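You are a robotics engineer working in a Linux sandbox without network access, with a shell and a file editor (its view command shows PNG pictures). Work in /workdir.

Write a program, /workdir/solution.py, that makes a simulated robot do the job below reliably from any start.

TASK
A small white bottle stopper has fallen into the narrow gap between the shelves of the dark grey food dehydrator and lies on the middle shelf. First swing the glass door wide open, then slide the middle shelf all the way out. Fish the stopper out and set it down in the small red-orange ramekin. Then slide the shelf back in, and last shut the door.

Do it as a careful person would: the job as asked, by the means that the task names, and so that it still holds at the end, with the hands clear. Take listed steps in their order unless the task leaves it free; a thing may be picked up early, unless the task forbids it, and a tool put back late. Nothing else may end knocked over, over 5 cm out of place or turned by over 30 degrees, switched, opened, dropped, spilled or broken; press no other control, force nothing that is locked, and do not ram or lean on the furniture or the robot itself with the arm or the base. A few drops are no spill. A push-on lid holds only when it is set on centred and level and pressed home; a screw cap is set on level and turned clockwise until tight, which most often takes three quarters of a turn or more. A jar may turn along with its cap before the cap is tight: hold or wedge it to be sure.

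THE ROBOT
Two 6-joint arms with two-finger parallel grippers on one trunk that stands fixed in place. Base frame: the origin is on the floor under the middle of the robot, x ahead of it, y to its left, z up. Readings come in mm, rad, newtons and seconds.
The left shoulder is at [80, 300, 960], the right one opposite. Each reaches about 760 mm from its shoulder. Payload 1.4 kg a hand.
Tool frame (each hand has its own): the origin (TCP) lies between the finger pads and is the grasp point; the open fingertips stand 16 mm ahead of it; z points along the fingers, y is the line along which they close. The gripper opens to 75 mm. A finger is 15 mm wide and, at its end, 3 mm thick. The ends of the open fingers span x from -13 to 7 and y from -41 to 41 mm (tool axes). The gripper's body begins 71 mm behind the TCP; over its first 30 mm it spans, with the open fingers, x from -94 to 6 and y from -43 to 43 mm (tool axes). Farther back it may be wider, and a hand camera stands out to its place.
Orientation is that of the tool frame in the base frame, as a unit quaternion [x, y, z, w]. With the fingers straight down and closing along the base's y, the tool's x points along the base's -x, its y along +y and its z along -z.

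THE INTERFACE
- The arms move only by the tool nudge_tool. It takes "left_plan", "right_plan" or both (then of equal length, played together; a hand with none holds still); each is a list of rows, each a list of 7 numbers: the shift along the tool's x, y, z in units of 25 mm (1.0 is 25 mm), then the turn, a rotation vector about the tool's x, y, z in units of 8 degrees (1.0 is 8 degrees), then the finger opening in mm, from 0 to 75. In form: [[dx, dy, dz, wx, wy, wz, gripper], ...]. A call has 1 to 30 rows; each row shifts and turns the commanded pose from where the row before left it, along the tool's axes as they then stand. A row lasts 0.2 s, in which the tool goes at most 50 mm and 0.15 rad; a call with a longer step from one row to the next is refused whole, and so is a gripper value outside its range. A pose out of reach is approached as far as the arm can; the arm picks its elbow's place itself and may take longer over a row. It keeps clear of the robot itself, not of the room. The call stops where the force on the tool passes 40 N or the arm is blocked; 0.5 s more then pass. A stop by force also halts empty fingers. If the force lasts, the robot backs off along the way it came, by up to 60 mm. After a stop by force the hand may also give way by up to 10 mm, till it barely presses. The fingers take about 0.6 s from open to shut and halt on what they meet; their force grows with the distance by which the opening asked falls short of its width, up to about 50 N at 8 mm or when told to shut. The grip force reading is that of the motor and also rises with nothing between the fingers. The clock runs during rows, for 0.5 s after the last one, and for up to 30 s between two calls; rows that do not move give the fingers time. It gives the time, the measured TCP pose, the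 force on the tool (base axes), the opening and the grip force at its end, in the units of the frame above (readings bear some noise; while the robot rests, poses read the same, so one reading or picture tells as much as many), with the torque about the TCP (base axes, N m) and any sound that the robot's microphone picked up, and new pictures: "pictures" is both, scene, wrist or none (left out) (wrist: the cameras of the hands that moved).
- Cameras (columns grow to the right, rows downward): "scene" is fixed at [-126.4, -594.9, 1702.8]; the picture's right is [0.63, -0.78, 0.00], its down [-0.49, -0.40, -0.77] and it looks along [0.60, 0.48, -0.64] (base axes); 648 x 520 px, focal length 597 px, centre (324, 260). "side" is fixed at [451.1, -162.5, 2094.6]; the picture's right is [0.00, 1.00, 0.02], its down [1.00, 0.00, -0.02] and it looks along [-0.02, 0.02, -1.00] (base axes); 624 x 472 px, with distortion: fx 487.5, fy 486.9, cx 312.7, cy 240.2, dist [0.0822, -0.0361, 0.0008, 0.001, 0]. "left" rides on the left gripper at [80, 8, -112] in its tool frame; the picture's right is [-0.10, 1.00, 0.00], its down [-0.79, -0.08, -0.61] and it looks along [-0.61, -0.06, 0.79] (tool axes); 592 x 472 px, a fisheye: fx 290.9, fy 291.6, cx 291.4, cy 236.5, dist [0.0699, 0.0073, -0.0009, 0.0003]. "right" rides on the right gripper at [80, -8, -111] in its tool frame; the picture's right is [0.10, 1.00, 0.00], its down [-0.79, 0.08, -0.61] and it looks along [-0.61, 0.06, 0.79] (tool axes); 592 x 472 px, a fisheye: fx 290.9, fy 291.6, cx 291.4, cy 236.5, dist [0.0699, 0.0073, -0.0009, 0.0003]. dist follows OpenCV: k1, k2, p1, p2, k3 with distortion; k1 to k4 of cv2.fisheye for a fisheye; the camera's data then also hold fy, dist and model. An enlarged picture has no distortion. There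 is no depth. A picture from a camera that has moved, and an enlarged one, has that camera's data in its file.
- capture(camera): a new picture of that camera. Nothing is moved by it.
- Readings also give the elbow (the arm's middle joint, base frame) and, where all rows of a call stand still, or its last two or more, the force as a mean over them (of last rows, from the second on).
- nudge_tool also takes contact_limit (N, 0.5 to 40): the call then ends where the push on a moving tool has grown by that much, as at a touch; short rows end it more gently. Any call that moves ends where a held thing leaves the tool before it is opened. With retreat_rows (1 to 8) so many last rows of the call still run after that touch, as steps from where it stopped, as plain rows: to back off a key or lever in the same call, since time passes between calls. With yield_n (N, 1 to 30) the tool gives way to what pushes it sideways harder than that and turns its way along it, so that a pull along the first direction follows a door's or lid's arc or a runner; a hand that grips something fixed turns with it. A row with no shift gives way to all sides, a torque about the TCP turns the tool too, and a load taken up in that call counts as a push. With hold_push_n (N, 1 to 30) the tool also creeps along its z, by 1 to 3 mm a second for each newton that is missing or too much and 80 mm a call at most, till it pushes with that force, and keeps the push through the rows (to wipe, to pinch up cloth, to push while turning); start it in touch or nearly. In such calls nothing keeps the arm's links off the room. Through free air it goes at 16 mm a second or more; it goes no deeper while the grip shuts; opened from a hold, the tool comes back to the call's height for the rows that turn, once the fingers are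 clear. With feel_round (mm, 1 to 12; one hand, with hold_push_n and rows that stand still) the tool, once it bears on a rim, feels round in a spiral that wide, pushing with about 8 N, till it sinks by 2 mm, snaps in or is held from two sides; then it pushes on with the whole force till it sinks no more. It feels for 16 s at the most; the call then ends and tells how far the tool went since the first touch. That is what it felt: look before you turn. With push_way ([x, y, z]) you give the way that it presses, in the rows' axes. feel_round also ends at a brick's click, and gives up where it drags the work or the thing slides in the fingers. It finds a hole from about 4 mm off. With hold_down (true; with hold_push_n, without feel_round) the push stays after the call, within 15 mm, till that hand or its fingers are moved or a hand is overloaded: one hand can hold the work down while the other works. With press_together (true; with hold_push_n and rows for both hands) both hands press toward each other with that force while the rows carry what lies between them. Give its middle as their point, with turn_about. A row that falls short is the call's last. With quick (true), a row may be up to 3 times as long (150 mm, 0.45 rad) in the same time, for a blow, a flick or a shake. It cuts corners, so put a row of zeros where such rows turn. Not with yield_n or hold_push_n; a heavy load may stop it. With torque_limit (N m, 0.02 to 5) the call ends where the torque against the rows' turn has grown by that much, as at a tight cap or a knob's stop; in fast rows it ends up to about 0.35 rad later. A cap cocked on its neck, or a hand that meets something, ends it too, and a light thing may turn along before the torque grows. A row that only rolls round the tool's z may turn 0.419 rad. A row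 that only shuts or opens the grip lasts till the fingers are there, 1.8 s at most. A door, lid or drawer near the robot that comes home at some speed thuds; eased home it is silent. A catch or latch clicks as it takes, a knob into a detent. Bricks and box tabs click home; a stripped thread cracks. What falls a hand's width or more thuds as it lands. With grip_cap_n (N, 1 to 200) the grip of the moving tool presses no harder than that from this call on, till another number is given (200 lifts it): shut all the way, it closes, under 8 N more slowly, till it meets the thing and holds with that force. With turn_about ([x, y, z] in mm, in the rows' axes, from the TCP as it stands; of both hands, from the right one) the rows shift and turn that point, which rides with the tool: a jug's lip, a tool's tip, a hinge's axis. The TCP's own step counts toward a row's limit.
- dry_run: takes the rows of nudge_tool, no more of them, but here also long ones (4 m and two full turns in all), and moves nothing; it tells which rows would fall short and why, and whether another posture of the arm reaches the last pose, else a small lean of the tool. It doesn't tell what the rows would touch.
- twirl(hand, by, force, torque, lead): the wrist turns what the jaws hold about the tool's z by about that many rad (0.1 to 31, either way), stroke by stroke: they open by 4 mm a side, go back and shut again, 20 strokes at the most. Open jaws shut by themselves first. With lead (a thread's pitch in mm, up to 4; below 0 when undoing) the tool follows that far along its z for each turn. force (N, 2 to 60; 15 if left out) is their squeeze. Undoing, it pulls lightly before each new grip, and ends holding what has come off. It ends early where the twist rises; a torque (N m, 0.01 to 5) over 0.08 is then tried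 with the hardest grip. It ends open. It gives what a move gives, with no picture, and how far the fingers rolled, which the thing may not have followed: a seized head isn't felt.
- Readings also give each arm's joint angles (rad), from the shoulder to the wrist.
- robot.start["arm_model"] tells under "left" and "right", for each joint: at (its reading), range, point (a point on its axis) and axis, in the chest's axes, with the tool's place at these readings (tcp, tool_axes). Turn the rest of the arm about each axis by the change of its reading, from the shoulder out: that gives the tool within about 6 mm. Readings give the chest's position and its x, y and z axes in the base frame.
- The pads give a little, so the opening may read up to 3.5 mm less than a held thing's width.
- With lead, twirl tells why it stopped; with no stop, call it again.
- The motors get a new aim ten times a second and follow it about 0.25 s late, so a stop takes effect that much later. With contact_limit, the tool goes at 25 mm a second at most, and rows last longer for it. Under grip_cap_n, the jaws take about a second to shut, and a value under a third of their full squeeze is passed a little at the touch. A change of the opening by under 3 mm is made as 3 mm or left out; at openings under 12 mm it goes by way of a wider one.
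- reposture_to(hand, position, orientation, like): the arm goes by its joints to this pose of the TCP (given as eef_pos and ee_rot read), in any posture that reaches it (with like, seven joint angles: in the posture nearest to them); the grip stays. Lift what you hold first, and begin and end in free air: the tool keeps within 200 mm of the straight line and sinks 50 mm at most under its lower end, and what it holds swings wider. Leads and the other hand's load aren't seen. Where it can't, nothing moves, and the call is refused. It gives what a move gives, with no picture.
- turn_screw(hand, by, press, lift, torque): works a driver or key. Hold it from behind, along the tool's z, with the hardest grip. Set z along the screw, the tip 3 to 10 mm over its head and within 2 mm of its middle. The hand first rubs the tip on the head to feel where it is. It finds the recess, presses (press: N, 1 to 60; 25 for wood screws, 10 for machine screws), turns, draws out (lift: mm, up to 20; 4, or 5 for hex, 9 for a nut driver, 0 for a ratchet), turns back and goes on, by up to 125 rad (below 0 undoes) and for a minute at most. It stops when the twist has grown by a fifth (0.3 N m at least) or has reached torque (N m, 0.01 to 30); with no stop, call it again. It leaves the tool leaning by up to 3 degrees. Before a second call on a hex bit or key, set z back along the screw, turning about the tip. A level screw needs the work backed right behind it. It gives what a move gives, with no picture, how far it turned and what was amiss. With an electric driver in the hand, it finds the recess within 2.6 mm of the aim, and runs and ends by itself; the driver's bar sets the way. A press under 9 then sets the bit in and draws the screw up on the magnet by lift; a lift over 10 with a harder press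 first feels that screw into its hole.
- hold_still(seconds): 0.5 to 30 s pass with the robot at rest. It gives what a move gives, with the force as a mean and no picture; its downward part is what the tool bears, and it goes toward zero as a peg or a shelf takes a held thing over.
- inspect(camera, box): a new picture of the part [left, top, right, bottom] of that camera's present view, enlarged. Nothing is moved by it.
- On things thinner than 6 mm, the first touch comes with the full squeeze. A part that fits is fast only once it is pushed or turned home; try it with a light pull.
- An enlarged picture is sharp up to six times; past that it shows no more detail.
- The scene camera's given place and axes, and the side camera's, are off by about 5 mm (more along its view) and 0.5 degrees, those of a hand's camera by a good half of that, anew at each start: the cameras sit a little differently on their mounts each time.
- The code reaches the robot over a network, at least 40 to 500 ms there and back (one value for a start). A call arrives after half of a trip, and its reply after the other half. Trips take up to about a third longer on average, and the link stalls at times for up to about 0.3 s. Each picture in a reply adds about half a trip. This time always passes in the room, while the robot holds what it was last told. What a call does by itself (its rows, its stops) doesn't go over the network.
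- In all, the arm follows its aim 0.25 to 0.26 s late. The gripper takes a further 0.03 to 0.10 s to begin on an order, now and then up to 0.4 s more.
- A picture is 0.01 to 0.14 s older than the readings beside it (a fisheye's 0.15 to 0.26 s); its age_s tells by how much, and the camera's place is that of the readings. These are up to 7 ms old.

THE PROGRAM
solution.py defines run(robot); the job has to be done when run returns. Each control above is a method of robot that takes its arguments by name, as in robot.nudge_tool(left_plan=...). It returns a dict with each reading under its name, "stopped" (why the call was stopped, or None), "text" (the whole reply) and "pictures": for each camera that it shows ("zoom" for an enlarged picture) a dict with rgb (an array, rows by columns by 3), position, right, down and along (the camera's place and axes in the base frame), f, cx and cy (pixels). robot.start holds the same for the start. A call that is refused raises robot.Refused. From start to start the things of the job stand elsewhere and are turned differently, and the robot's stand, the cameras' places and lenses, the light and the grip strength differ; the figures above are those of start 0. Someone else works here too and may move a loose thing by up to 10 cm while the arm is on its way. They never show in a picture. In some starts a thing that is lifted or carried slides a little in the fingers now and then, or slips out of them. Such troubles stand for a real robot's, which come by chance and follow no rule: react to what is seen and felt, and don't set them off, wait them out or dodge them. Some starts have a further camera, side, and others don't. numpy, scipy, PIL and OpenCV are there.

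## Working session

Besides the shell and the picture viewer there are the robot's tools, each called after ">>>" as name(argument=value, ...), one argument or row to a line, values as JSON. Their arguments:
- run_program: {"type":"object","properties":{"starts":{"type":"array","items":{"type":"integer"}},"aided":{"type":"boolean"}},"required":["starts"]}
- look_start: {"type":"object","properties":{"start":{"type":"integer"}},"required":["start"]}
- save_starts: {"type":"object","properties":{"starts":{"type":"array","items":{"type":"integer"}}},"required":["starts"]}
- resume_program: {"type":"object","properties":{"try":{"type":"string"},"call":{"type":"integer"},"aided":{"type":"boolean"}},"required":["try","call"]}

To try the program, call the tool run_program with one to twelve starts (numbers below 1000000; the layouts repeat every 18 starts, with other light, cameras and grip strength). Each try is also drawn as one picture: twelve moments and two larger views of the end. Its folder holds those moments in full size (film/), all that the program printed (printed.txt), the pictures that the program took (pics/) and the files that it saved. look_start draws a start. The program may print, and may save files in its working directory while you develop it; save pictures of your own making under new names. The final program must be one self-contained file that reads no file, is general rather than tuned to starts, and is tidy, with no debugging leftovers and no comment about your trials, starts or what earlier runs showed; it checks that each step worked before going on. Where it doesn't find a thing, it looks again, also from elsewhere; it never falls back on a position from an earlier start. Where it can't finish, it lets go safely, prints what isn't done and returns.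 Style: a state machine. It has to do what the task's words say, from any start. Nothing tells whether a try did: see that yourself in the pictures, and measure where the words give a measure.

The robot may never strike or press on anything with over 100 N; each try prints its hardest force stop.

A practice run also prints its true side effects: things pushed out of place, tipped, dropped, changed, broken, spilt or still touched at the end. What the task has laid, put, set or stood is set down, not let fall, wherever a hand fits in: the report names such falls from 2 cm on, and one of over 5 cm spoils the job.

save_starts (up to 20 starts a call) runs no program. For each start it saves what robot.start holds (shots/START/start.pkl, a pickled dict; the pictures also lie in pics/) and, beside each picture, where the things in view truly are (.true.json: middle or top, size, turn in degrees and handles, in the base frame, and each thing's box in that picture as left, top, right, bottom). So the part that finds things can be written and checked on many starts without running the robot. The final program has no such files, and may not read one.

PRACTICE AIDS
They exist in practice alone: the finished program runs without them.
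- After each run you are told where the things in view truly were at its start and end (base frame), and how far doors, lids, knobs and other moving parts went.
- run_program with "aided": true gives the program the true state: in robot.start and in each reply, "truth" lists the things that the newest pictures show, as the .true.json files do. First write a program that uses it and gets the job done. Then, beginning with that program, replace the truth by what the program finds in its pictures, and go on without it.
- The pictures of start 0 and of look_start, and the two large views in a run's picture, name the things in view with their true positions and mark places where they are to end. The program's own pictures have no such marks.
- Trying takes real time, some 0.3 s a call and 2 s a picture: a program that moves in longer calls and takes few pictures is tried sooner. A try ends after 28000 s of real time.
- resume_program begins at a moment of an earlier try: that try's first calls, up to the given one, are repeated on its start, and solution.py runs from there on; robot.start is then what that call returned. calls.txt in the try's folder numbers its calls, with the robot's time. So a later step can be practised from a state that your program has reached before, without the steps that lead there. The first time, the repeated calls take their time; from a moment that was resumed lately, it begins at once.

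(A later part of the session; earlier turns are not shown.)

View /tmp/m.png

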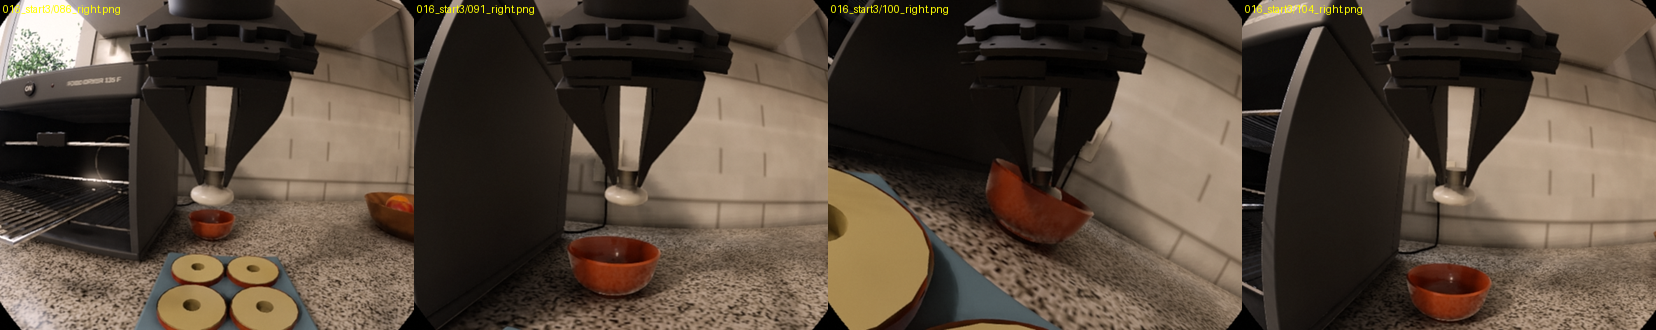

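```bash
cd /workdir && wc -l dev/*.py && cat dev/mk.sh && cat dev/p1_vision.py
```

```text
   71 dev/base.py
   48 dev/bundle.py
   71 dev/clear.py
   36 dev/dbg.py
   28 dev/e1.py
   24 dev/e2.py
   43 dev/e3.py
   15 dev/e4.py
   67 dev/e5.py
   19 dev/e6.py
   86 dev/fit.py
   39 dev/kin.py
   19 dev/lg.py
   18 dev/mont.py
    7 dev/ov.py
  235 dev/p1_vision.py
  138 dev/p2_dryer.py
  144 dev/p3_things.py
  179 dev/p4_hand.py
  338 dev/p5_job.py
   16 dev/pic.py
    9 dev/replay.py
    8 dev/shots.py
   57 dev/zlog.py
 1715 total
#!/bin/sh
# mk.sh [main file]: development build
cd /workdir; cat dev/p[1-4]_*.py ${1:-dev/p5_job.py} dev/zlog.py > solution.py; python3 -m py_compile solution.py
import itertools
from collections import Counter
from dataclasses import dataclass
from enum import Enum

import cv2
import numpy as np
from scipy.ndimage import gaussian_filter1d
from scipy.spatial.transform import Rotation

UP = np.array([0.0, 0.0, 1.0])

# ------------------------------------------------------------------ geometry


def vec(*numbers):
    return np.array(numbers, float)


def unit(v):
    return v / np.linalg.norm(v)


def turn(degrees):
    """The rotation matrix of a rotation vector in degrees."""
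    return Rotation.from_rotvec(degrees, degrees=True).as_matrix()


def yawed(degrees):
    return turn(UP * degrees)


def tool_axes(heading, pitch, roll=0.0):
    """The tool pointing `heading` degrees left of ahead and `pitch` degrees below level."""
    return yawed(heading) @ turn(vec(0, 90 + pitch, 0)) @ yawed(roll)


@dataclass
class Pose:
    origin: np.ndarray
    axes: np.ndarray

    def place(self, points):
        """Points of this frame in the outer one."""
        return points @ self.axes.T + self.origin

    def local(self, points):
        """Points of the outer frame in this one."""
        return (points - self.origin) @ self.axes

    def shifted(self, shift):
        return Pose(self.origin + shift, self.axes)

    def backed(self, distance):
        """The tool drawn back along its fingers."""
        return self.shifted(-distance * self.axes[:, 2])

    def __matmul__(self, inner):
        return Pose(self.place(inner.origin), self.axes @ inner.axes)


# ------------------------------------------------------------------ cameras


def project(pic, points):
    """The pixels at which a picture shows points of the base frame."""
    d = np.asarray(points, float) - pic["position"]
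    x, y, z = d @ pic["right"], d @ pic["down"], d @ pic["along"]
    if pic.get("model") == "fisheye":
        r = np.maximum(np.hypot(x, y), 1e-9)
        angle = np.arctan2(r, z)
        scale = angle * np.polyval([*pic["dist"][::-1], 1], np.minimum(angle, 1.6) ** 2) / r
        u, v = x * scale, y * scale
    else:
        u, v = x / np.maximum(z, 1), y / np.maximum(z, 1)
        if pic.get("model"):
            k1, k2, p1, p2, k3 = pic["dist"]
            r2 = np.minimum(u * u + v * v, 1.5)
            scale = 1 + r2 * (k1 + r2 * (k2 + r2 * k3))
            u, v = (u * scale + 2 * p1 * u * v + p2 * (r2 + 2 * u * u),
                    v * scale + 2 * p2 * u * v + p1 * (r2 + 2 * v * v))
    return np.stack([pic["f"] * u + pic["cx"], pic.get("fy", pic["f"]) * v + pic["cy"]], -1)


def sight_line(pic, pixel):
    """The direction in the base frame in which a pixel looks."""
    point = ((np.array(pixel, float) - [pic["cx"], pic["cy"]])
             / [pic["f"], pic.get("fy", pic["f"])]).reshape(1, 1, 2)
    if pic.get("model") == "fisheye":
        point = cv2.fisheye.undistortPoints(point, np.eye(3), np.array(pic["dist"]))
    elif pic.get("model"):
        point = cv2.undistortPoints(point, np.eye(3), np.array(pic["dist"]))
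    u, v = point.ravel()
    return unit(u * pic["right"] + v * pic["down"] + pic["along"])


def sample(image, pixels):
    """An image's values at an array of pixels; NaN outside of it."""
    flat = np.clip(pixels.reshape(len(pixels), -1, 2), -9, 9999).astype(np.float32)
    values = cv2.remap(image, flat[..., 0], flat[..., 1], cv2.INTER_LINEAR,
                       borderMode=cv2.BORDER_CONSTANT, borderValue=np.nan)
    return values.reshape(pixels.shape[:-1])


def brightness(pic):
    return np.where(pic.get("hidden", False), np.nan, pic["rgb"].mean(2) + 8).astype(np.float32)


# ------------------------------------------------------------------ fitting edge models
# An edge model is an array of short pieces. Each piece has three points: its two ends and
# a point on its brighter side, which is the first end again where either side may be.


def edge(a, b, bright=(0, 0, 0), piece=25.0):
    a, b = np.array(a, float), np.array(b, float)
    points = np.linspace(a, b, max(1, round(np.linalg.norm(b - a) / piece)) + 1)
    return np.stack([points[:-1], points[1:], points[:-1] + bright], 1)


def rod_edges(a, b, radius, eye, bright=1):
    """The two flanks of a round rod as seen from `eye`."""
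    side = unit(np.cross(b - a, a - eye))
    return [edge(a + s * radius, b + s * radius, -s * bright) for s in (side, -side)]


def box_edges(low, high, radius, eye, dark=1):
    """The outline of a box with rounded edges as seen from `eye`."""
    inner = np.array([low, high], float) + [[radius], [-radius]]
    pieces = []
    for axis in range(3):
        others = [k for k in range(3) if k != axis]
        for ends in itertools.product((0, 1), repeat=2):
            a, b = inner.copy()
            a[others] = b[others] = inner[ends, others]
            side = unit(np.cross(b - a, a - eye))
            for s in (side, -side):
                if (s[others] * (2 * np.array(ends) - 1) >= 0).all():
                    pieces.append(edge(a + s * radius, b + s * radius, s * dark))
    return np.concatenate(pieces)


@dataclass
class Fit:
    x: np.ndarray        # the fitted parameters
    sigma: np.ndarray    # how well the picture fixes each of them
    support: np.ndarray  # for each piece, from 0 to 1: how clearly an edge lies under it
    seen: np.ndarray     # for each piece: whether it is in view
    view: np.ndarray     # for each piece: the number of the view that it belongs to

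    @property
    def quality(self):
        return self.support.sum() / max(self.seen.sum(), 8)

    def quality_of(self, view):
        return self.support[self.view == view].sum() / max(self.seen[self.view == view].sum(), 6)


def edges_across(image, ends, normal, polarity, offsets, faint):
    """For each piece, where along its normal an image has edges, and how clear they are."""
    step = offsets[1] - offsets[0]
    along = ends[:, None, 0] + (ends[:, 1] - ends[:, 0])[:, None] * np.linspace(.05, .95, 10)[:, None]
    strips = sample(image, along[:, :, None] + normal[:, None, None] * offsets[:, None])
    slope = gaussian_filter1d(strips, 1 / step, axis=2, order=1, truncate=2.5) * 2.5 / step
    mean = slope.mean(1)
    seen = np.isfinite(mean) & (np.linalg.norm(ends[:, 1] - ends[:, 0], axis=1) > 2.5)[:, None]
    mean = np.where(seen, np.where(polarity[:, None] == 0, abs(mean), mean * polarity[:, None]), 0)
    peak = np.zeros_like(seen)
    peak[:, 1:-1] = ((mean[:, 1:-1] > np.maximum(mean[:, :-2], 0)) & (mean[:, 1:-1] >= mean[:, 2:])
                     & seen[:, :-2] & seen[:, 2:])
    unrest = (slope ** 2).mean(1) + (faint * strips.mean(1)) ** 2
    clarity = np.where(peak, mean ** 2 / unrest, 0)
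    best = np.argsort(-clarity, 1)[:, :max(4, int(offsets[-1] / 3))]
    return offsets[best], np.take_along_axis(clarity, best, 1), seen


def align_once(views, x, home, spread, search, faint):
    """One round of `align`: the model is taken as linear around x and searched by `search`."""
    strips, slopes = [], []
    for pic, image, model in views:
        pixels = project(pic, model(x))
        run = pixels[:, 1] - pixels[:, 0]
        normal = np.c_[run[:, 1], -run[:, 0]] / (np.linalg.norm(run, axis=1)[:, None] + 1e-9)
        polarity = np.sign(np.round(((pixels[:, 2] - pixels[:, 0]) * normal).sum(1), 4))
        strips.append((image, pixels[:, :2], normal, polarity))
        moved = [(project(pic, model(x + d / 100)) - pixels)[:, :2].mean(1) for d in np.diag(spread)]
        slopes.append(100 * (np.array(moved) * normal).sum(2).T)
    jacobian = np.concatenate(slopes)
    reach = np.clip(2.5 * search * np.percentile(np.linalg.norm(jacobian, axis=1), 80), 6, 90)
    offsets = np.arange(-reach - 3, reach + 3, 0.25)
    place, clarity, seen = map(np.concatenate,
                               zip(*[edges_across(*s, offsets, faint) for s in strips]))
    piece, home = np.arange(len(jacobian)), (home - x) / spread

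    def cells(guesses):
        index = np.rint((guesses @ jacobian.T - offsets[0]) * 4)
        return np.clip(index, 0, len(offsets) - 1).astype(int)

    def best_first(guesses):
        merit = pull[piece, cells(guesses)].sum(1) - 0.25 * ((guesses - home) ** 2).sum(1)
        return guesses[np.argsort(-merit)]

    guesses = np.random.default_rng(0).normal(size=(1000 * len(x), len(x))) * 1.2 * search
    guesses[0] = 0
    for keep, width in zip((300, 300, 150, 80, 40), np.geomspace(max(reach / 10, 1.5), 1, 5)):
        pulls = clarity[:, None] * np.exp(-0.5 * ((offsets[:, None] - place[:, None]) / width) ** 2)
        pull, nearest = pulls.max(2), np.take_along_axis(place, pulls.argmax(2), 1)
        guesses = best_first(guesses)[:keep]
        for _ in range(3):
            cell = cells(guesses)
            weight = pull[piece, cell] / width ** 2
            stiffness = (weight[:, None] * jacobian.T) @ jacobian + 0.5 * np.eye(len(x))
            load = (weight * nearest[piece, cell]) @ jacobian + 0.5 * home
            guesses = np.linalg.solve(stiffness, load[..., None])[..., 0]
    best = best_first(guesses)[0]
    support = pull[piece, cells(best)]
    stiffness = (support * jacobian.T) @ jacobian + 0.5 * np.eye(len(x))
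    return Fit(x + best * spread, np.sqrt(np.diag(np.linalg.inv(stiffness))) * spread,
               support, seen[piece, cells(best)],
               np.repeat(np.arange(len(slopes)), [len(slope) for slope in slopes]))


def align(make_views, home, spread, start=None, searches=(1, 0.3, 0.05), faint=0.03):
    """Find the parameters, within about `spread` of `home`, at which models lie on edges.

    make_views(x) lists (picture, image, model) with the edges that show at about x;
    model(x) gives their pieces in the base frame.
    """
    home, spread = np.array(home, float), np.array(spread, float)
    x = home if start is None else start
    for search in searches:
        fit = align_once(make_views(x), x, home, spread, search, faint)
        x = fit.x
    return fit
```

```bash
cd /workdir && cat dev/p2_dryer.py dev/p3_things.py
```

```text
# ------------------------------------------------------------------ the dehydrator
# Its frame has the origin on the counter under the door's hinge, x into the cabinet, y to
# the left and z up. Sizes are in mm.

COUNTER_HEIGHT = 914.0                            # the standard one, as a first guess
WALLS = vec((6.5, -298, 8), (306, 1.6, 230))      # boxes are given by two opposite corners
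HEAD = vec((7.5, -297, 230), (306, 1, 286))
MOUTH = vec((6.5, -285.6, 22), (6.5, -10, 230))
GLASS = vec((-2.5, -295, 13.5), (3, 0, 228))
TAB = vec((9, -176.5, 108), (13, -119.5, 128))    # the middle shelf's pull tab
RAIL = vec((16.5, -276, 109.8), (16.5, -20, 113.6))  # the face of that shelf's front rail
BAR = vec(-31, -268, 120)                         # the middle of the door's handle
SHELF_PITCH = 60.0
SHELF_TRAVEL = 180.0
DOOR_TRAVEL = 110.0                               # degrees


def swung(points, angle):
    """Where points of the shut door lie when it stands open by `angle` degrees."""
    return points @ yawed(angle)


def cabinet_edges(eye):
    head, walls = box_edges(*HEAD, 6, eye, dark=0), box_edges(*WALLS, 1, eye)
    pieces = [head[head[:, :2, 2].max(1) > HEAD[0, 2] + 7],
              walls[walls[:, :2, 2].min(1) < WALLS[1, 2] - 3]]
    if eye[0] < -abs(eye[2] - HEAD[0, 2]) / 2:
        (x, right, floor), (_, left, roof) = MOUTH
        pieces += [edge([x, y, floor + 5], [x, y, roof - 5], [0, out, 0])
                   for y, out in ((left, 1), (right, -1))]
    return np.concatenate(pieces)


def shelf_edges(eye, level=0):
    """The tab and the front rail of the lower (-1), middle (0) or upper (1) shelf."""
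    tab, ((x, right, low), (_, left, high)) = np.array([TAB, RAIL]) + level * SHELF_PITCH * UP
    spans = (right, tab[0, 1] - 6), (left, tab[1, 1] + 6)
    return np.concatenate([box_edges(*tab, 1, eye, dark=0),
                           *(edge([x, a, z], [x, b, z], inward * UP)
                             for a, b in spans for z, inward in ((low, 1), (high, -1)))])


def door_edges(eye, angle):
    """The outline of the glass and of its bar, as points of the shut door."""
    eye = swung(eye, -angle)
    pieces = rod_edges(BAR - 30 * UP, BAR + 30 * UP, 5, eye, bright=int(angle < 20))
    if angle > 5:
        glass = box_edges(*GLASS, 0.5, eye)
        pieces.append(glass[glass[:, :2, 1].min(1) < -10])
    return np.concatenate(pieces)


def fixed_edges(eye):
    """The edges that show from `eye` and belong neither to the door nor to the middle shelf."""
    pieces = [cabinet_edges(eye)]
    if eye[0] < 0 and eye[2] < 1.5 * HEAD[1, 2]:
        pieces += [shelf_edges(eye, level) for level in (-1, 1)]
    return np.concatenate(pieces)


def dryer_guesses(pics):
    """Places ahead of the robot where a box of the cabinet's size would be dark and plain."""
    grid = np.array(list(itertools.product(range(380, 840, 20), range(-260, 400, 20))), float)
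    box = np.stack(np.meshgrid(*np.linspace(WALLS[0], HEAD[1], 7).T), -1).reshape(-1, 3)
    skin = box[((box == WALLS[0]) | (box == HEAD[1])).any(1)]
    origins = np.c_[grid, np.full(len(grid), COUNTER_HEIGHT)]
    merit = np.zeros(len(grid))
    for pic in pics:
        light = np.log(brightness(pic))
        smooth = cv2.GaussianBlur(light, (0, 0), 2)
        grain = cv2.GaussianBlur(abs(light - smooth), (0, 0), 3)
        red, _, blue = np.log(cv2.GaussianBlur(pic["rgb"], (0, 0), 2).astype(np.float32) + 20).T
        tint = abs(red - blue - np.percentile(red - blue, 15)).T
        plain = np.exp(-(grain / 0.1) ** 2 - (tint / 0.15) ** 2) * (smooth < np.percentile(smooth, 80))
        values = sample(plain.astype(np.float32), project(pic, origins[:, None] + skin))
        merit += np.nan_to_num(values, nan=0.4).mean(1)
    guesses = []
    for origin in origins[np.argsort(-merit)]:
        if all(np.linalg.norm(origin - other) > 55 for other in guesses):
            guesses.append(origin)
        if len(guesses) == 8:
            return guesses


def fit_dryer(pics, guess, spread):
    """The dehydrator's x, y, z and yaw near a guess, from pictures of the fixed cameras."""
    images = [brightness(pic) for pic in pics]

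    def frame(x):
        return Pose(x[:3], yawed(x[3]))

    def views(x):
        for k, (pic, image) in enumerate(zip(pics, images)):
            eye = frame(x).local(pic["position"])
            pieces = np.concatenate([fixed_edges(eye), door_edges(eye, 0)])
            yield pic, image, lambda x, p=pieces, k=k: frame(x).place(p) + x[4 + 3 * k:7 + 3 * k]

    mounts = np.zeros(3 * len(pics))
    return align(views, [*guess, *mounts], [*spread, *mounts + 7], searches=(1, 0.5, 0.2, 0.05))


def find_dryer(pics):
    """The dehydrator's frame from pictures of the fixed cameras, or None."""
    fits = [fit_dryer(pics, [*origin, 0], (35, 35, 8, 5)) for origin in dryer_guesses(pics)]
    x, y, _, yaw = max(fits, key=lambda fit: fit.support.sum()).x[:4]
    fit = fit_dryer(pics, (x, y, COUNTER_HEIGHT, yaw), (15, 15, 5, 2))
    return Pose(fit.x[:3], yawed(fit.x[3])) if fit.quality > 0.35 else None


def fit_hand(pic, dryer, home, spread):
    """Fit a hand camera's picture of the dehydrator.

    The parameters are the hand's shift (3) and turn (3) from where it is thought to be, the
    door's angle and how far the middle shelf is out.
    """
    image, tcp = brightness(pic), pic["tool"].origin

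    def seen(pieces, x):
        return (dryer.place(pieces) - tcp - x[:3]) @ turn(x[3:6]) + tcp

    def views(x):
        eye = dryer.local(tcp + x[:3] + turn(x[3:6]) @ (pic["position"] - tcp))
        fixed, door, shelf = fixed_edges(eye), door_edges(eye, x[6]), shelf_edges(eye + [x[7], 0, 0])
        return [(pic, image, lambda x: seen(fixed, x)),
                (pic, image, lambda x: seen(swung(door, x[6]), x)),
                (pic, image, lambda x: seen(shelf - [x[7], 0, 0], x))]

    return align(views, home, spread, searches=(1, 0.5, 0.2, 0.05))


def corrected(pic, shift, twist):
    """A hand camera's picture once its hand is known to be shifted and turned by so much."""
    tool, spin = pic["tool"], turn(twist)
    return dict(pic, position=tool.origin + shift + spin @ (pic["position"] - tool.origin),
                tool=Pose(tool.origin + shift, spin @ tool.axes),
                **{axis: spin @ pic[axis] for axis in ("right", "down", "along")})


# ------------------------------------------------------------------ the stopper and the ramekin
# Both are round. Each is given as convex parts, and each part as (radius, height) pairs.

STOPPER = (vec((13, 0), (15.3, 1.5), (16, 4), (15.3, 6.5), (12, 9.5), (7.5, 12.7)),
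           vec((5.7, 10), (8, 24)))
RAMEKIN = (vec((21, 5), (30.5, 9), (37, 14), (40.7, 21), (42.5, 30), (44.5, 42), (44.5, 43)),
           vec((22.5, 0), (22.5, 7)))


def circle(count):
    angles = np.arange(count) * 2 * np.pi / count
    return np.c_[np.cos(angles), np.sin(angles)]


def surface(profile):
    return np.concatenate([np.c_[r * circle(48), np.full(48, z)] for r, z in profile])


def across(sights):
    """The level and the upward direction at right angles to lines of sight."""
    level = np.cross(sights, UP + 1e-6)
    axes = np.stack([level, np.cross(level, sights)], -2)
    return axes / np.linalg.norm(axes, axis=-1, keepdims=True)


def outline(parts, pose, eye, piece, bright):
    """The edge model of a round thing's outline as seen from `eye`."""
    def flat(points):
        rays = (points - eye) / np.linalg.norm(points - eye, axis=-1, keepdims=True)
        return np.float32(1000 * rays @ across(pose.origin - eye).T)

    skins = [pose.place(surface(part)) for part in parts]
    rims = [skin[cv2.convexHull(flat(skin), returnPoints=False).ravel()] for skin in skins]
    pieces = []
    for rim, other in zip(rims, rims[::-1]):
        loop = np.r_[rim, rim[:1]]
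        way = np.r_[0, np.cumsum(np.linalg.norm(np.diff(flat(loop), axis=0), axis=1) + 1e-6)]
        stops = np.linspace(0, way[-1], int(way[-1] * np.linalg.norm(rim[0] - eye) / 1000 / piece) + 1)
        points = np.array([np.interp(stops, way, column) for column in loop.T]).T
        pieces += [(a, b, rim.mean(0) if bright else a) for a, b in zip(points, points[1:])
                   if cv2.pointPolygonTest(flat(other), flat((a + b) / 2).tolist(), True) < -2]
    return np.array(pieces)


def fit_round(pic, models, pose, spread):
    """The pose of a thing near a guess, and the fit. Models are pairs (image, edges(pose))."""
    def moved(x):
        return Pose(pose.origin + x[:3], turn(x[3:]) @ pose.axes)

    def views(x):
        return [(pic, image, lambda x, pieces=moved(x).local(edges(moved(x))): moved(x).place(pieces))
                for image, edges in models]

    fit = align(views, np.zeros(6), spread, searches=(1, 0.3, 0.1))
    return moved(fit.x), fit


def blobs(pic, image, centres, radius, half_height, count):
    """The centres at which a flattened ball would cover most brightly what is dim around it."""
    sights = centres - pic["position"]
    rise = abs(sights[:, 2]) / np.linalg.norm(sights, axis=1)
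    axes = across(sights)
    axes[:, 0] *= radius
    axes[:, 1] *= np.hypot(radius * rise, half_height * np.sqrt(1 - rise ** 2))[:, None]
    inner, outer = (np.sort(sample(image, project(pic, centres[:, None] + ring @ axes)))
                    for ring in (np.r_[0.35 * circle(8), 0.7 * circle(16)], 1.35 * circle(24)))
    merit = np.nan_to_num(inner[:, 3:12].mean(1) - outer[:, 3:15].mean(1) + 0 * inner[:, 16], nan=-9)
    found = []
    for _ in range(count):
        best = merit.argmax()
        found.append((centres[best], merit[best]))
        merit[np.linalg.norm(centres - centres[best], axis=1) < 1.2 * radius] = -9
    return found


def grid(frame, low, high, height, step):
    """Points over a rectangle of a frame."""
    xs, ys = (np.arange(a, b, step) for a, b in zip(low, high))
    return frame.place(vec(*itertools.product(xs, ys, [height])))


def colours(pic):
    """The logarithms of red, green and blue."""
    light = np.log(cv2.GaussianBlur(pic["rgb"].astype(np.float32), (0, 0), 0.7) + 10)
    return np.moveaxis(np.where(np.atleast_3d(pic.get("hidden", False)), np.float32("nan"), light), 2, 0)


def redness(pic):
    red, green, _ = colours(pic)
    return red - green


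def whiteness(pic):
    red, green, blue = colours(pic)
    tint = red - blue
    return green - 2 * np.maximum(abs(tint - np.nanmedian(tint)) - 0.15, 0)


def fit_ramekin(pic, place, spread):
    def rim(pose):
        points = pose.place(surface(RAMEKIN[0][-1:]))
        return np.stack([points, np.roll(points, 1, 0), points], 1)

    models = [(1 + redness(pic), lambda pose: outline(RAMEKIN, pose, pic["position"], 6, True)),
              (brightness(pic), lambda pose: outline(RAMEKIN, pose, pic["position"], 6, False)),
              (brightness(pic), rim)]
    return fit_round(pic, models, Pose(place, np.eye(3)), (*spread, 1, 1, 0.01))


def ramekin_guesses(pic, places):
    """Those of some places on the counter where a picture shows a red thing of the right size."""
    return [(centre - 24 * UP, merit)
            for centre, merit in blobs(pic, redness(pic), places + 24 * UP, 44, 20, 2) if merit > 0.2]


def find_ramekin(pic, places):
    """Where the ramekin stands, from a hand camera's picture, or None."""
    eye = pic["position"]
    fits = [fit_ramekin(pic, eye + (guess - eye) * nearer, (12, 12, 6))
            for guess, _ in ramekin_guesses(pic, places) for nearer in (1, 0.9, 0.8)]
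    pose, fit = max(fits, key=lambda found: found[1].quality, default=(None, None))
    return pose.origin if fits and fit.quality > 0.45 else None


def find_clutter(pic, places):
    """Those of some places on the counter that a picture doesn't show to be bare."""
    red, _, blue = colours(pic)
    tint = sample(cv2.GaussianBlur(red - blue, (0, 0), 2), project(pic, places + 10 * UP))
    return places[~(abs(tint - np.nanmedian(tint)) < 0.25)]


def fit_stopper(pic, pose, spread):
    models = [(brightness(pic), lambda pose: outline(STOPPER, pose, pic["position"], 4, False))]
    return fit_round(pic, models, pose, spread)


def find_stopper(pic, places):
    """The pose of the stopper if it stands on one of some places, or None."""
    fits = [fit_stopper(pic, Pose(centre - 5 * UP, np.eye(3)), (6, 6, 2.5, 1, 1, 0.01))
            for centre, _ in blobs(pic, whiteness(pic), places + 5 * UP, 15.5, 5.5, 8)]
    pose, fit = max(fits, key=lambda found: found[1].quality)
    return pose if fit.quality > 0.68 else None
```

```bash
cd /workdir && cat dev/p4_hand.py
```

```text
# ------------------------------------------------------------------ the hands

WIDE = 75.0    # the gripper's full opening
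TIP = 16.0     # how far the fingertips stand ahead of the TCP
HARDEST_PUSH = 28.0


class Setback(Exception):
    """A step that did not go as planned."""


def camera_shift(pic, tool, opening):
    """How far a hand's camera sits off its given place, in tool axes, from the fingers in view."""
    pieces = []
    for side in (-1, 1):
        y = side * opening / 2
        pieces += [edge([-8.5, y, 13], [-38.8, y, -29], [0, -side, 0], 8),
                   edge([7, y + side * 4.2, 5], [7, y + side * 8, -15], [0, side, 0], 3.5),
                   edge([7, y + side * 11.8, -23], [7, y + side * 21.3, -46], [0, side, 0], 3.5)]
    views = [(pic, brightness(pic), lambda x: tool.place(np.concatenate(pieces) - x))]
    fit = align(lambda x: views, np.zeros(3), np.full(3, 3))
    return fit.x if fit.quality > 0.5 else None


def hand_mask(pic, tool, opening, load):
    """The pixels of a hand camera's picture that the hand itself and its load cover."""
    finger = vec((3, -1, 18), (-11, -1, 18), (3, 5, 18), (8, 22, -44), (8, 29, -62),
                 (8, -1, -70), (-94, -1, -50), (-94, 29, -70))
    body = vec(*itertools.product((-94, 9), (-45, 45), (-62, -110)))
    parts = [body, *((finger + [0, opening / 2, 0]) * [1, side, 1] for side in (-1, 1))]
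    if load is not None:
        parts.append(load.place(np.concatenate([np.c_[20 * circle(8), np.full(8, z)] for z in (-3, 15)])))
    mask = np.zeros(pic["rgb"].shape[:2], np.uint8)
    for part in parts:
        points = np.linspace(part[:, None], part[None], 5).reshape(-1, 3)
        cv2.fillConvexPoly(mask, cv2.convexHull(np.int32(project(pic, tool.place(points)))), 1)
    return mask > 0


def hand_points(side, opening):
    """Points on the skin of a hand, in tool axes: of its fingers, and of its body and camera."""
    z = np.arange(TIP, -63, -3)
    under, top, thick = (np.interp(z, (-50, -20, 5, 16), sizes)
                         for sizes in ((7, 7, 7, 3), (-94, -42, -18, -9), (26, 12, 4.5, 3)))
    fingers = np.concatenate([np.c_[x, sign * (opening / 2 + y), z] for sign in (-1, 1)
                              for x, y in ((under, 0 * z), (under, thick), (top, thick))])
    body = vec(*itertools.product((-94, -44, 7), (-45, 0, 45), (-68, -90)))
    camera = vec(*itertools.product((-11, 11), repeat=3)) @ turn(vec(0, 38, 0))
    return fingers, np.r_[body, camera + [87, 8 if side == "left" else -8, -120.5]]


def rows_between(start, end, opening, step):
    """The rows that take a tool in a straight line from one pose to another."""
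    shift = end.origin - start.origin
    twist = Rotation.from_matrix(start.axes.T @ end.axes).as_rotvec(degrees=True)
    count = int(max(np.linalg.norm(shift) / step, np.linalg.norm(twist) / 7)) + 1
    return [np.r_[shift @ start.axes @ turn(twist * k / count) / count / 25,
                  twist / count / 8, opening].tolist() for k in range(count)]


class Hand:
    """One arm. Its poses are what the motors read, corrected by what its camera has shown."""

    def __init__(self, robot, side):
        self.robot, self.side, self.reply = robot, side, robot.start
        self.aim, self.asked_opening, self.load = self.reading, WIDE, None
        self.offset, self.skew, self.mount = np.zeros(3), np.eye(3), np.zeros(3)
        self.shoulder = vec(*robot.start["chest position"]) + [80, 300 if side == "left" else -300, 0]

    def read(self, name):
        return self.reply[f"{self.side}_{name}"]

    @property
    def reading(self):
        return Pose(vec(*self.read("eef_pos")), Rotation.from_quat(self.read("ee_rot")).as_matrix())

    @property
    def pose(self):
        return Pose(self.reading.origin + self.offset, self.skew @ self.reading.axes)

    @property
    def opening(self):
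        return self.read("opening")

    @property
    def lag(self):
        """From where the tool is to where it is told to be; about a mm for each newton it pushes."""
        return self.aim.origin - self.reading.origin

    def correct(self, shift, twist):
        self.offset, self.skew = self.offset + shift, turn(twist) @ self.skew

    def steer(self, aims, step=30.0, opening=None, **options):
        """Command poses in the motors' terms; False where a stop ended it."""
        if opening is not None:
            self.asked_opening = opening
        rows = [row for a, b in zip([self.aim, *aims], aims)
                for row in rows_between(a, b, self.asked_opening, step)]
        self.aim = aims[-1]
        for first in range(0, len(rows), 30):
            plan = {f"{self.side}_plan": rows[first:first + 30]}
            self.reply = self.robot.nudge_tool(**plan, **options)
            if self.reply["stopped"] or "out of reach" in self.reply["text"]:
                self.aim = self.reading
                return False
        return True

    def aim_for(self, pose):
        return Pose(pose.origin - self.offset, self.skew.T @ pose.axes)

    def move(self, *poses, **options):
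        return self.steer([self.aim_for(pose) for pose in poses], **options)

    def travel(self, *poses, **options):
        """A move through free air, which nothing should stop."""
        if not self.move(*poses, **options) and self.reply["stopped"]:
            raise Setback(f"the {self.side} hand was stopped: {self.reply['stopped']}")

    def reaches(self, pose):
        """Whether a pose is in reach, with some room to make up for the soft joints."""
        rows = rows_between(self.aim, self.aim_for(pose.shifted(5 * unit(pose.origin - self.shoulder))),
                            self.asked_opening, 100)
        return "fall short" not in self.robot.dry_run(**{f"{self.side}_plan": rows})["text"]

    def drawn_in(self, pose):
        """The pose drawn towards the shoulder as far as it takes to reach it."""
        for _ in range(10):
            if self.reaches(pose):
                break
            pose = pose.shifted(yawed(self.heading_to(pose.origin)) @ [-20, 0, 0])
        return pose

    def heading_to(self, point):
        x, y, _ = point - self.shoulder
        return np.degrees(np.arctan2(y, x))

    def shift(self, shift, **options):
        return self.steer([self.aim.shifted(shift)], **options)

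    def grip(self, opening, **options):
        self.steer([self.aim], opening=opening, **options)
        return self.opening

    def settle(self, pose, within=2.0):
        """Make up for the soft joints until the tool is at the pose's place."""
        for _ in range(6):
            miss = pose.origin - self.pose.origin
            if np.linalg.norm(miss) < within or np.linalg.norm(self.lag + miss) > 25:
                break
            self.shift(miss, step=8)
        return np.linalg.norm(pose.origin - self.pose.origin) < 2 * within

    def lean(self, way, home):
        """Press on along a line, a little at a time, until home(gains so far) holds."""
        start, gains = self.reading.origin, []
        while not home(gains) and self.lag @ way < HARDEST_PUSH and len(gains) < 16:
            before = self.reading.origin
            astray = before - start - (before - start) @ way * way
            if not self.shift(5 * way - 0.5 * astray, step=3):
                break
            gains.append((self.reading.origin - before) @ way)

    def calibrate(self):
        pic = self.robot.capture(camera=self.side)["pictures"][self.side]
        mount = camera_shift(pic, self.reading, self.opening)
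        if mount is not None:
            self.mount = mount
        return mount is not None

    def picture(self):
        """A picture of the hand's camera, with that camera's corrected place."""
        self.reply = self.robot.hold_still(seconds=0.5)
        pic, tool = dict(self.robot.capture(camera=self.side)["pictures"][self.side]), self.pose
        pic["position"] = tool.place(self.reading.local(vec(*pic["position"])) + self.mount)
        for axis in ("right", "down", "along"):
            pic[axis] = self.skew @ pic[axis]
        return dict(pic, tool=tool, hidden=hand_mask(pic, tool, self.opening, self.load))
```

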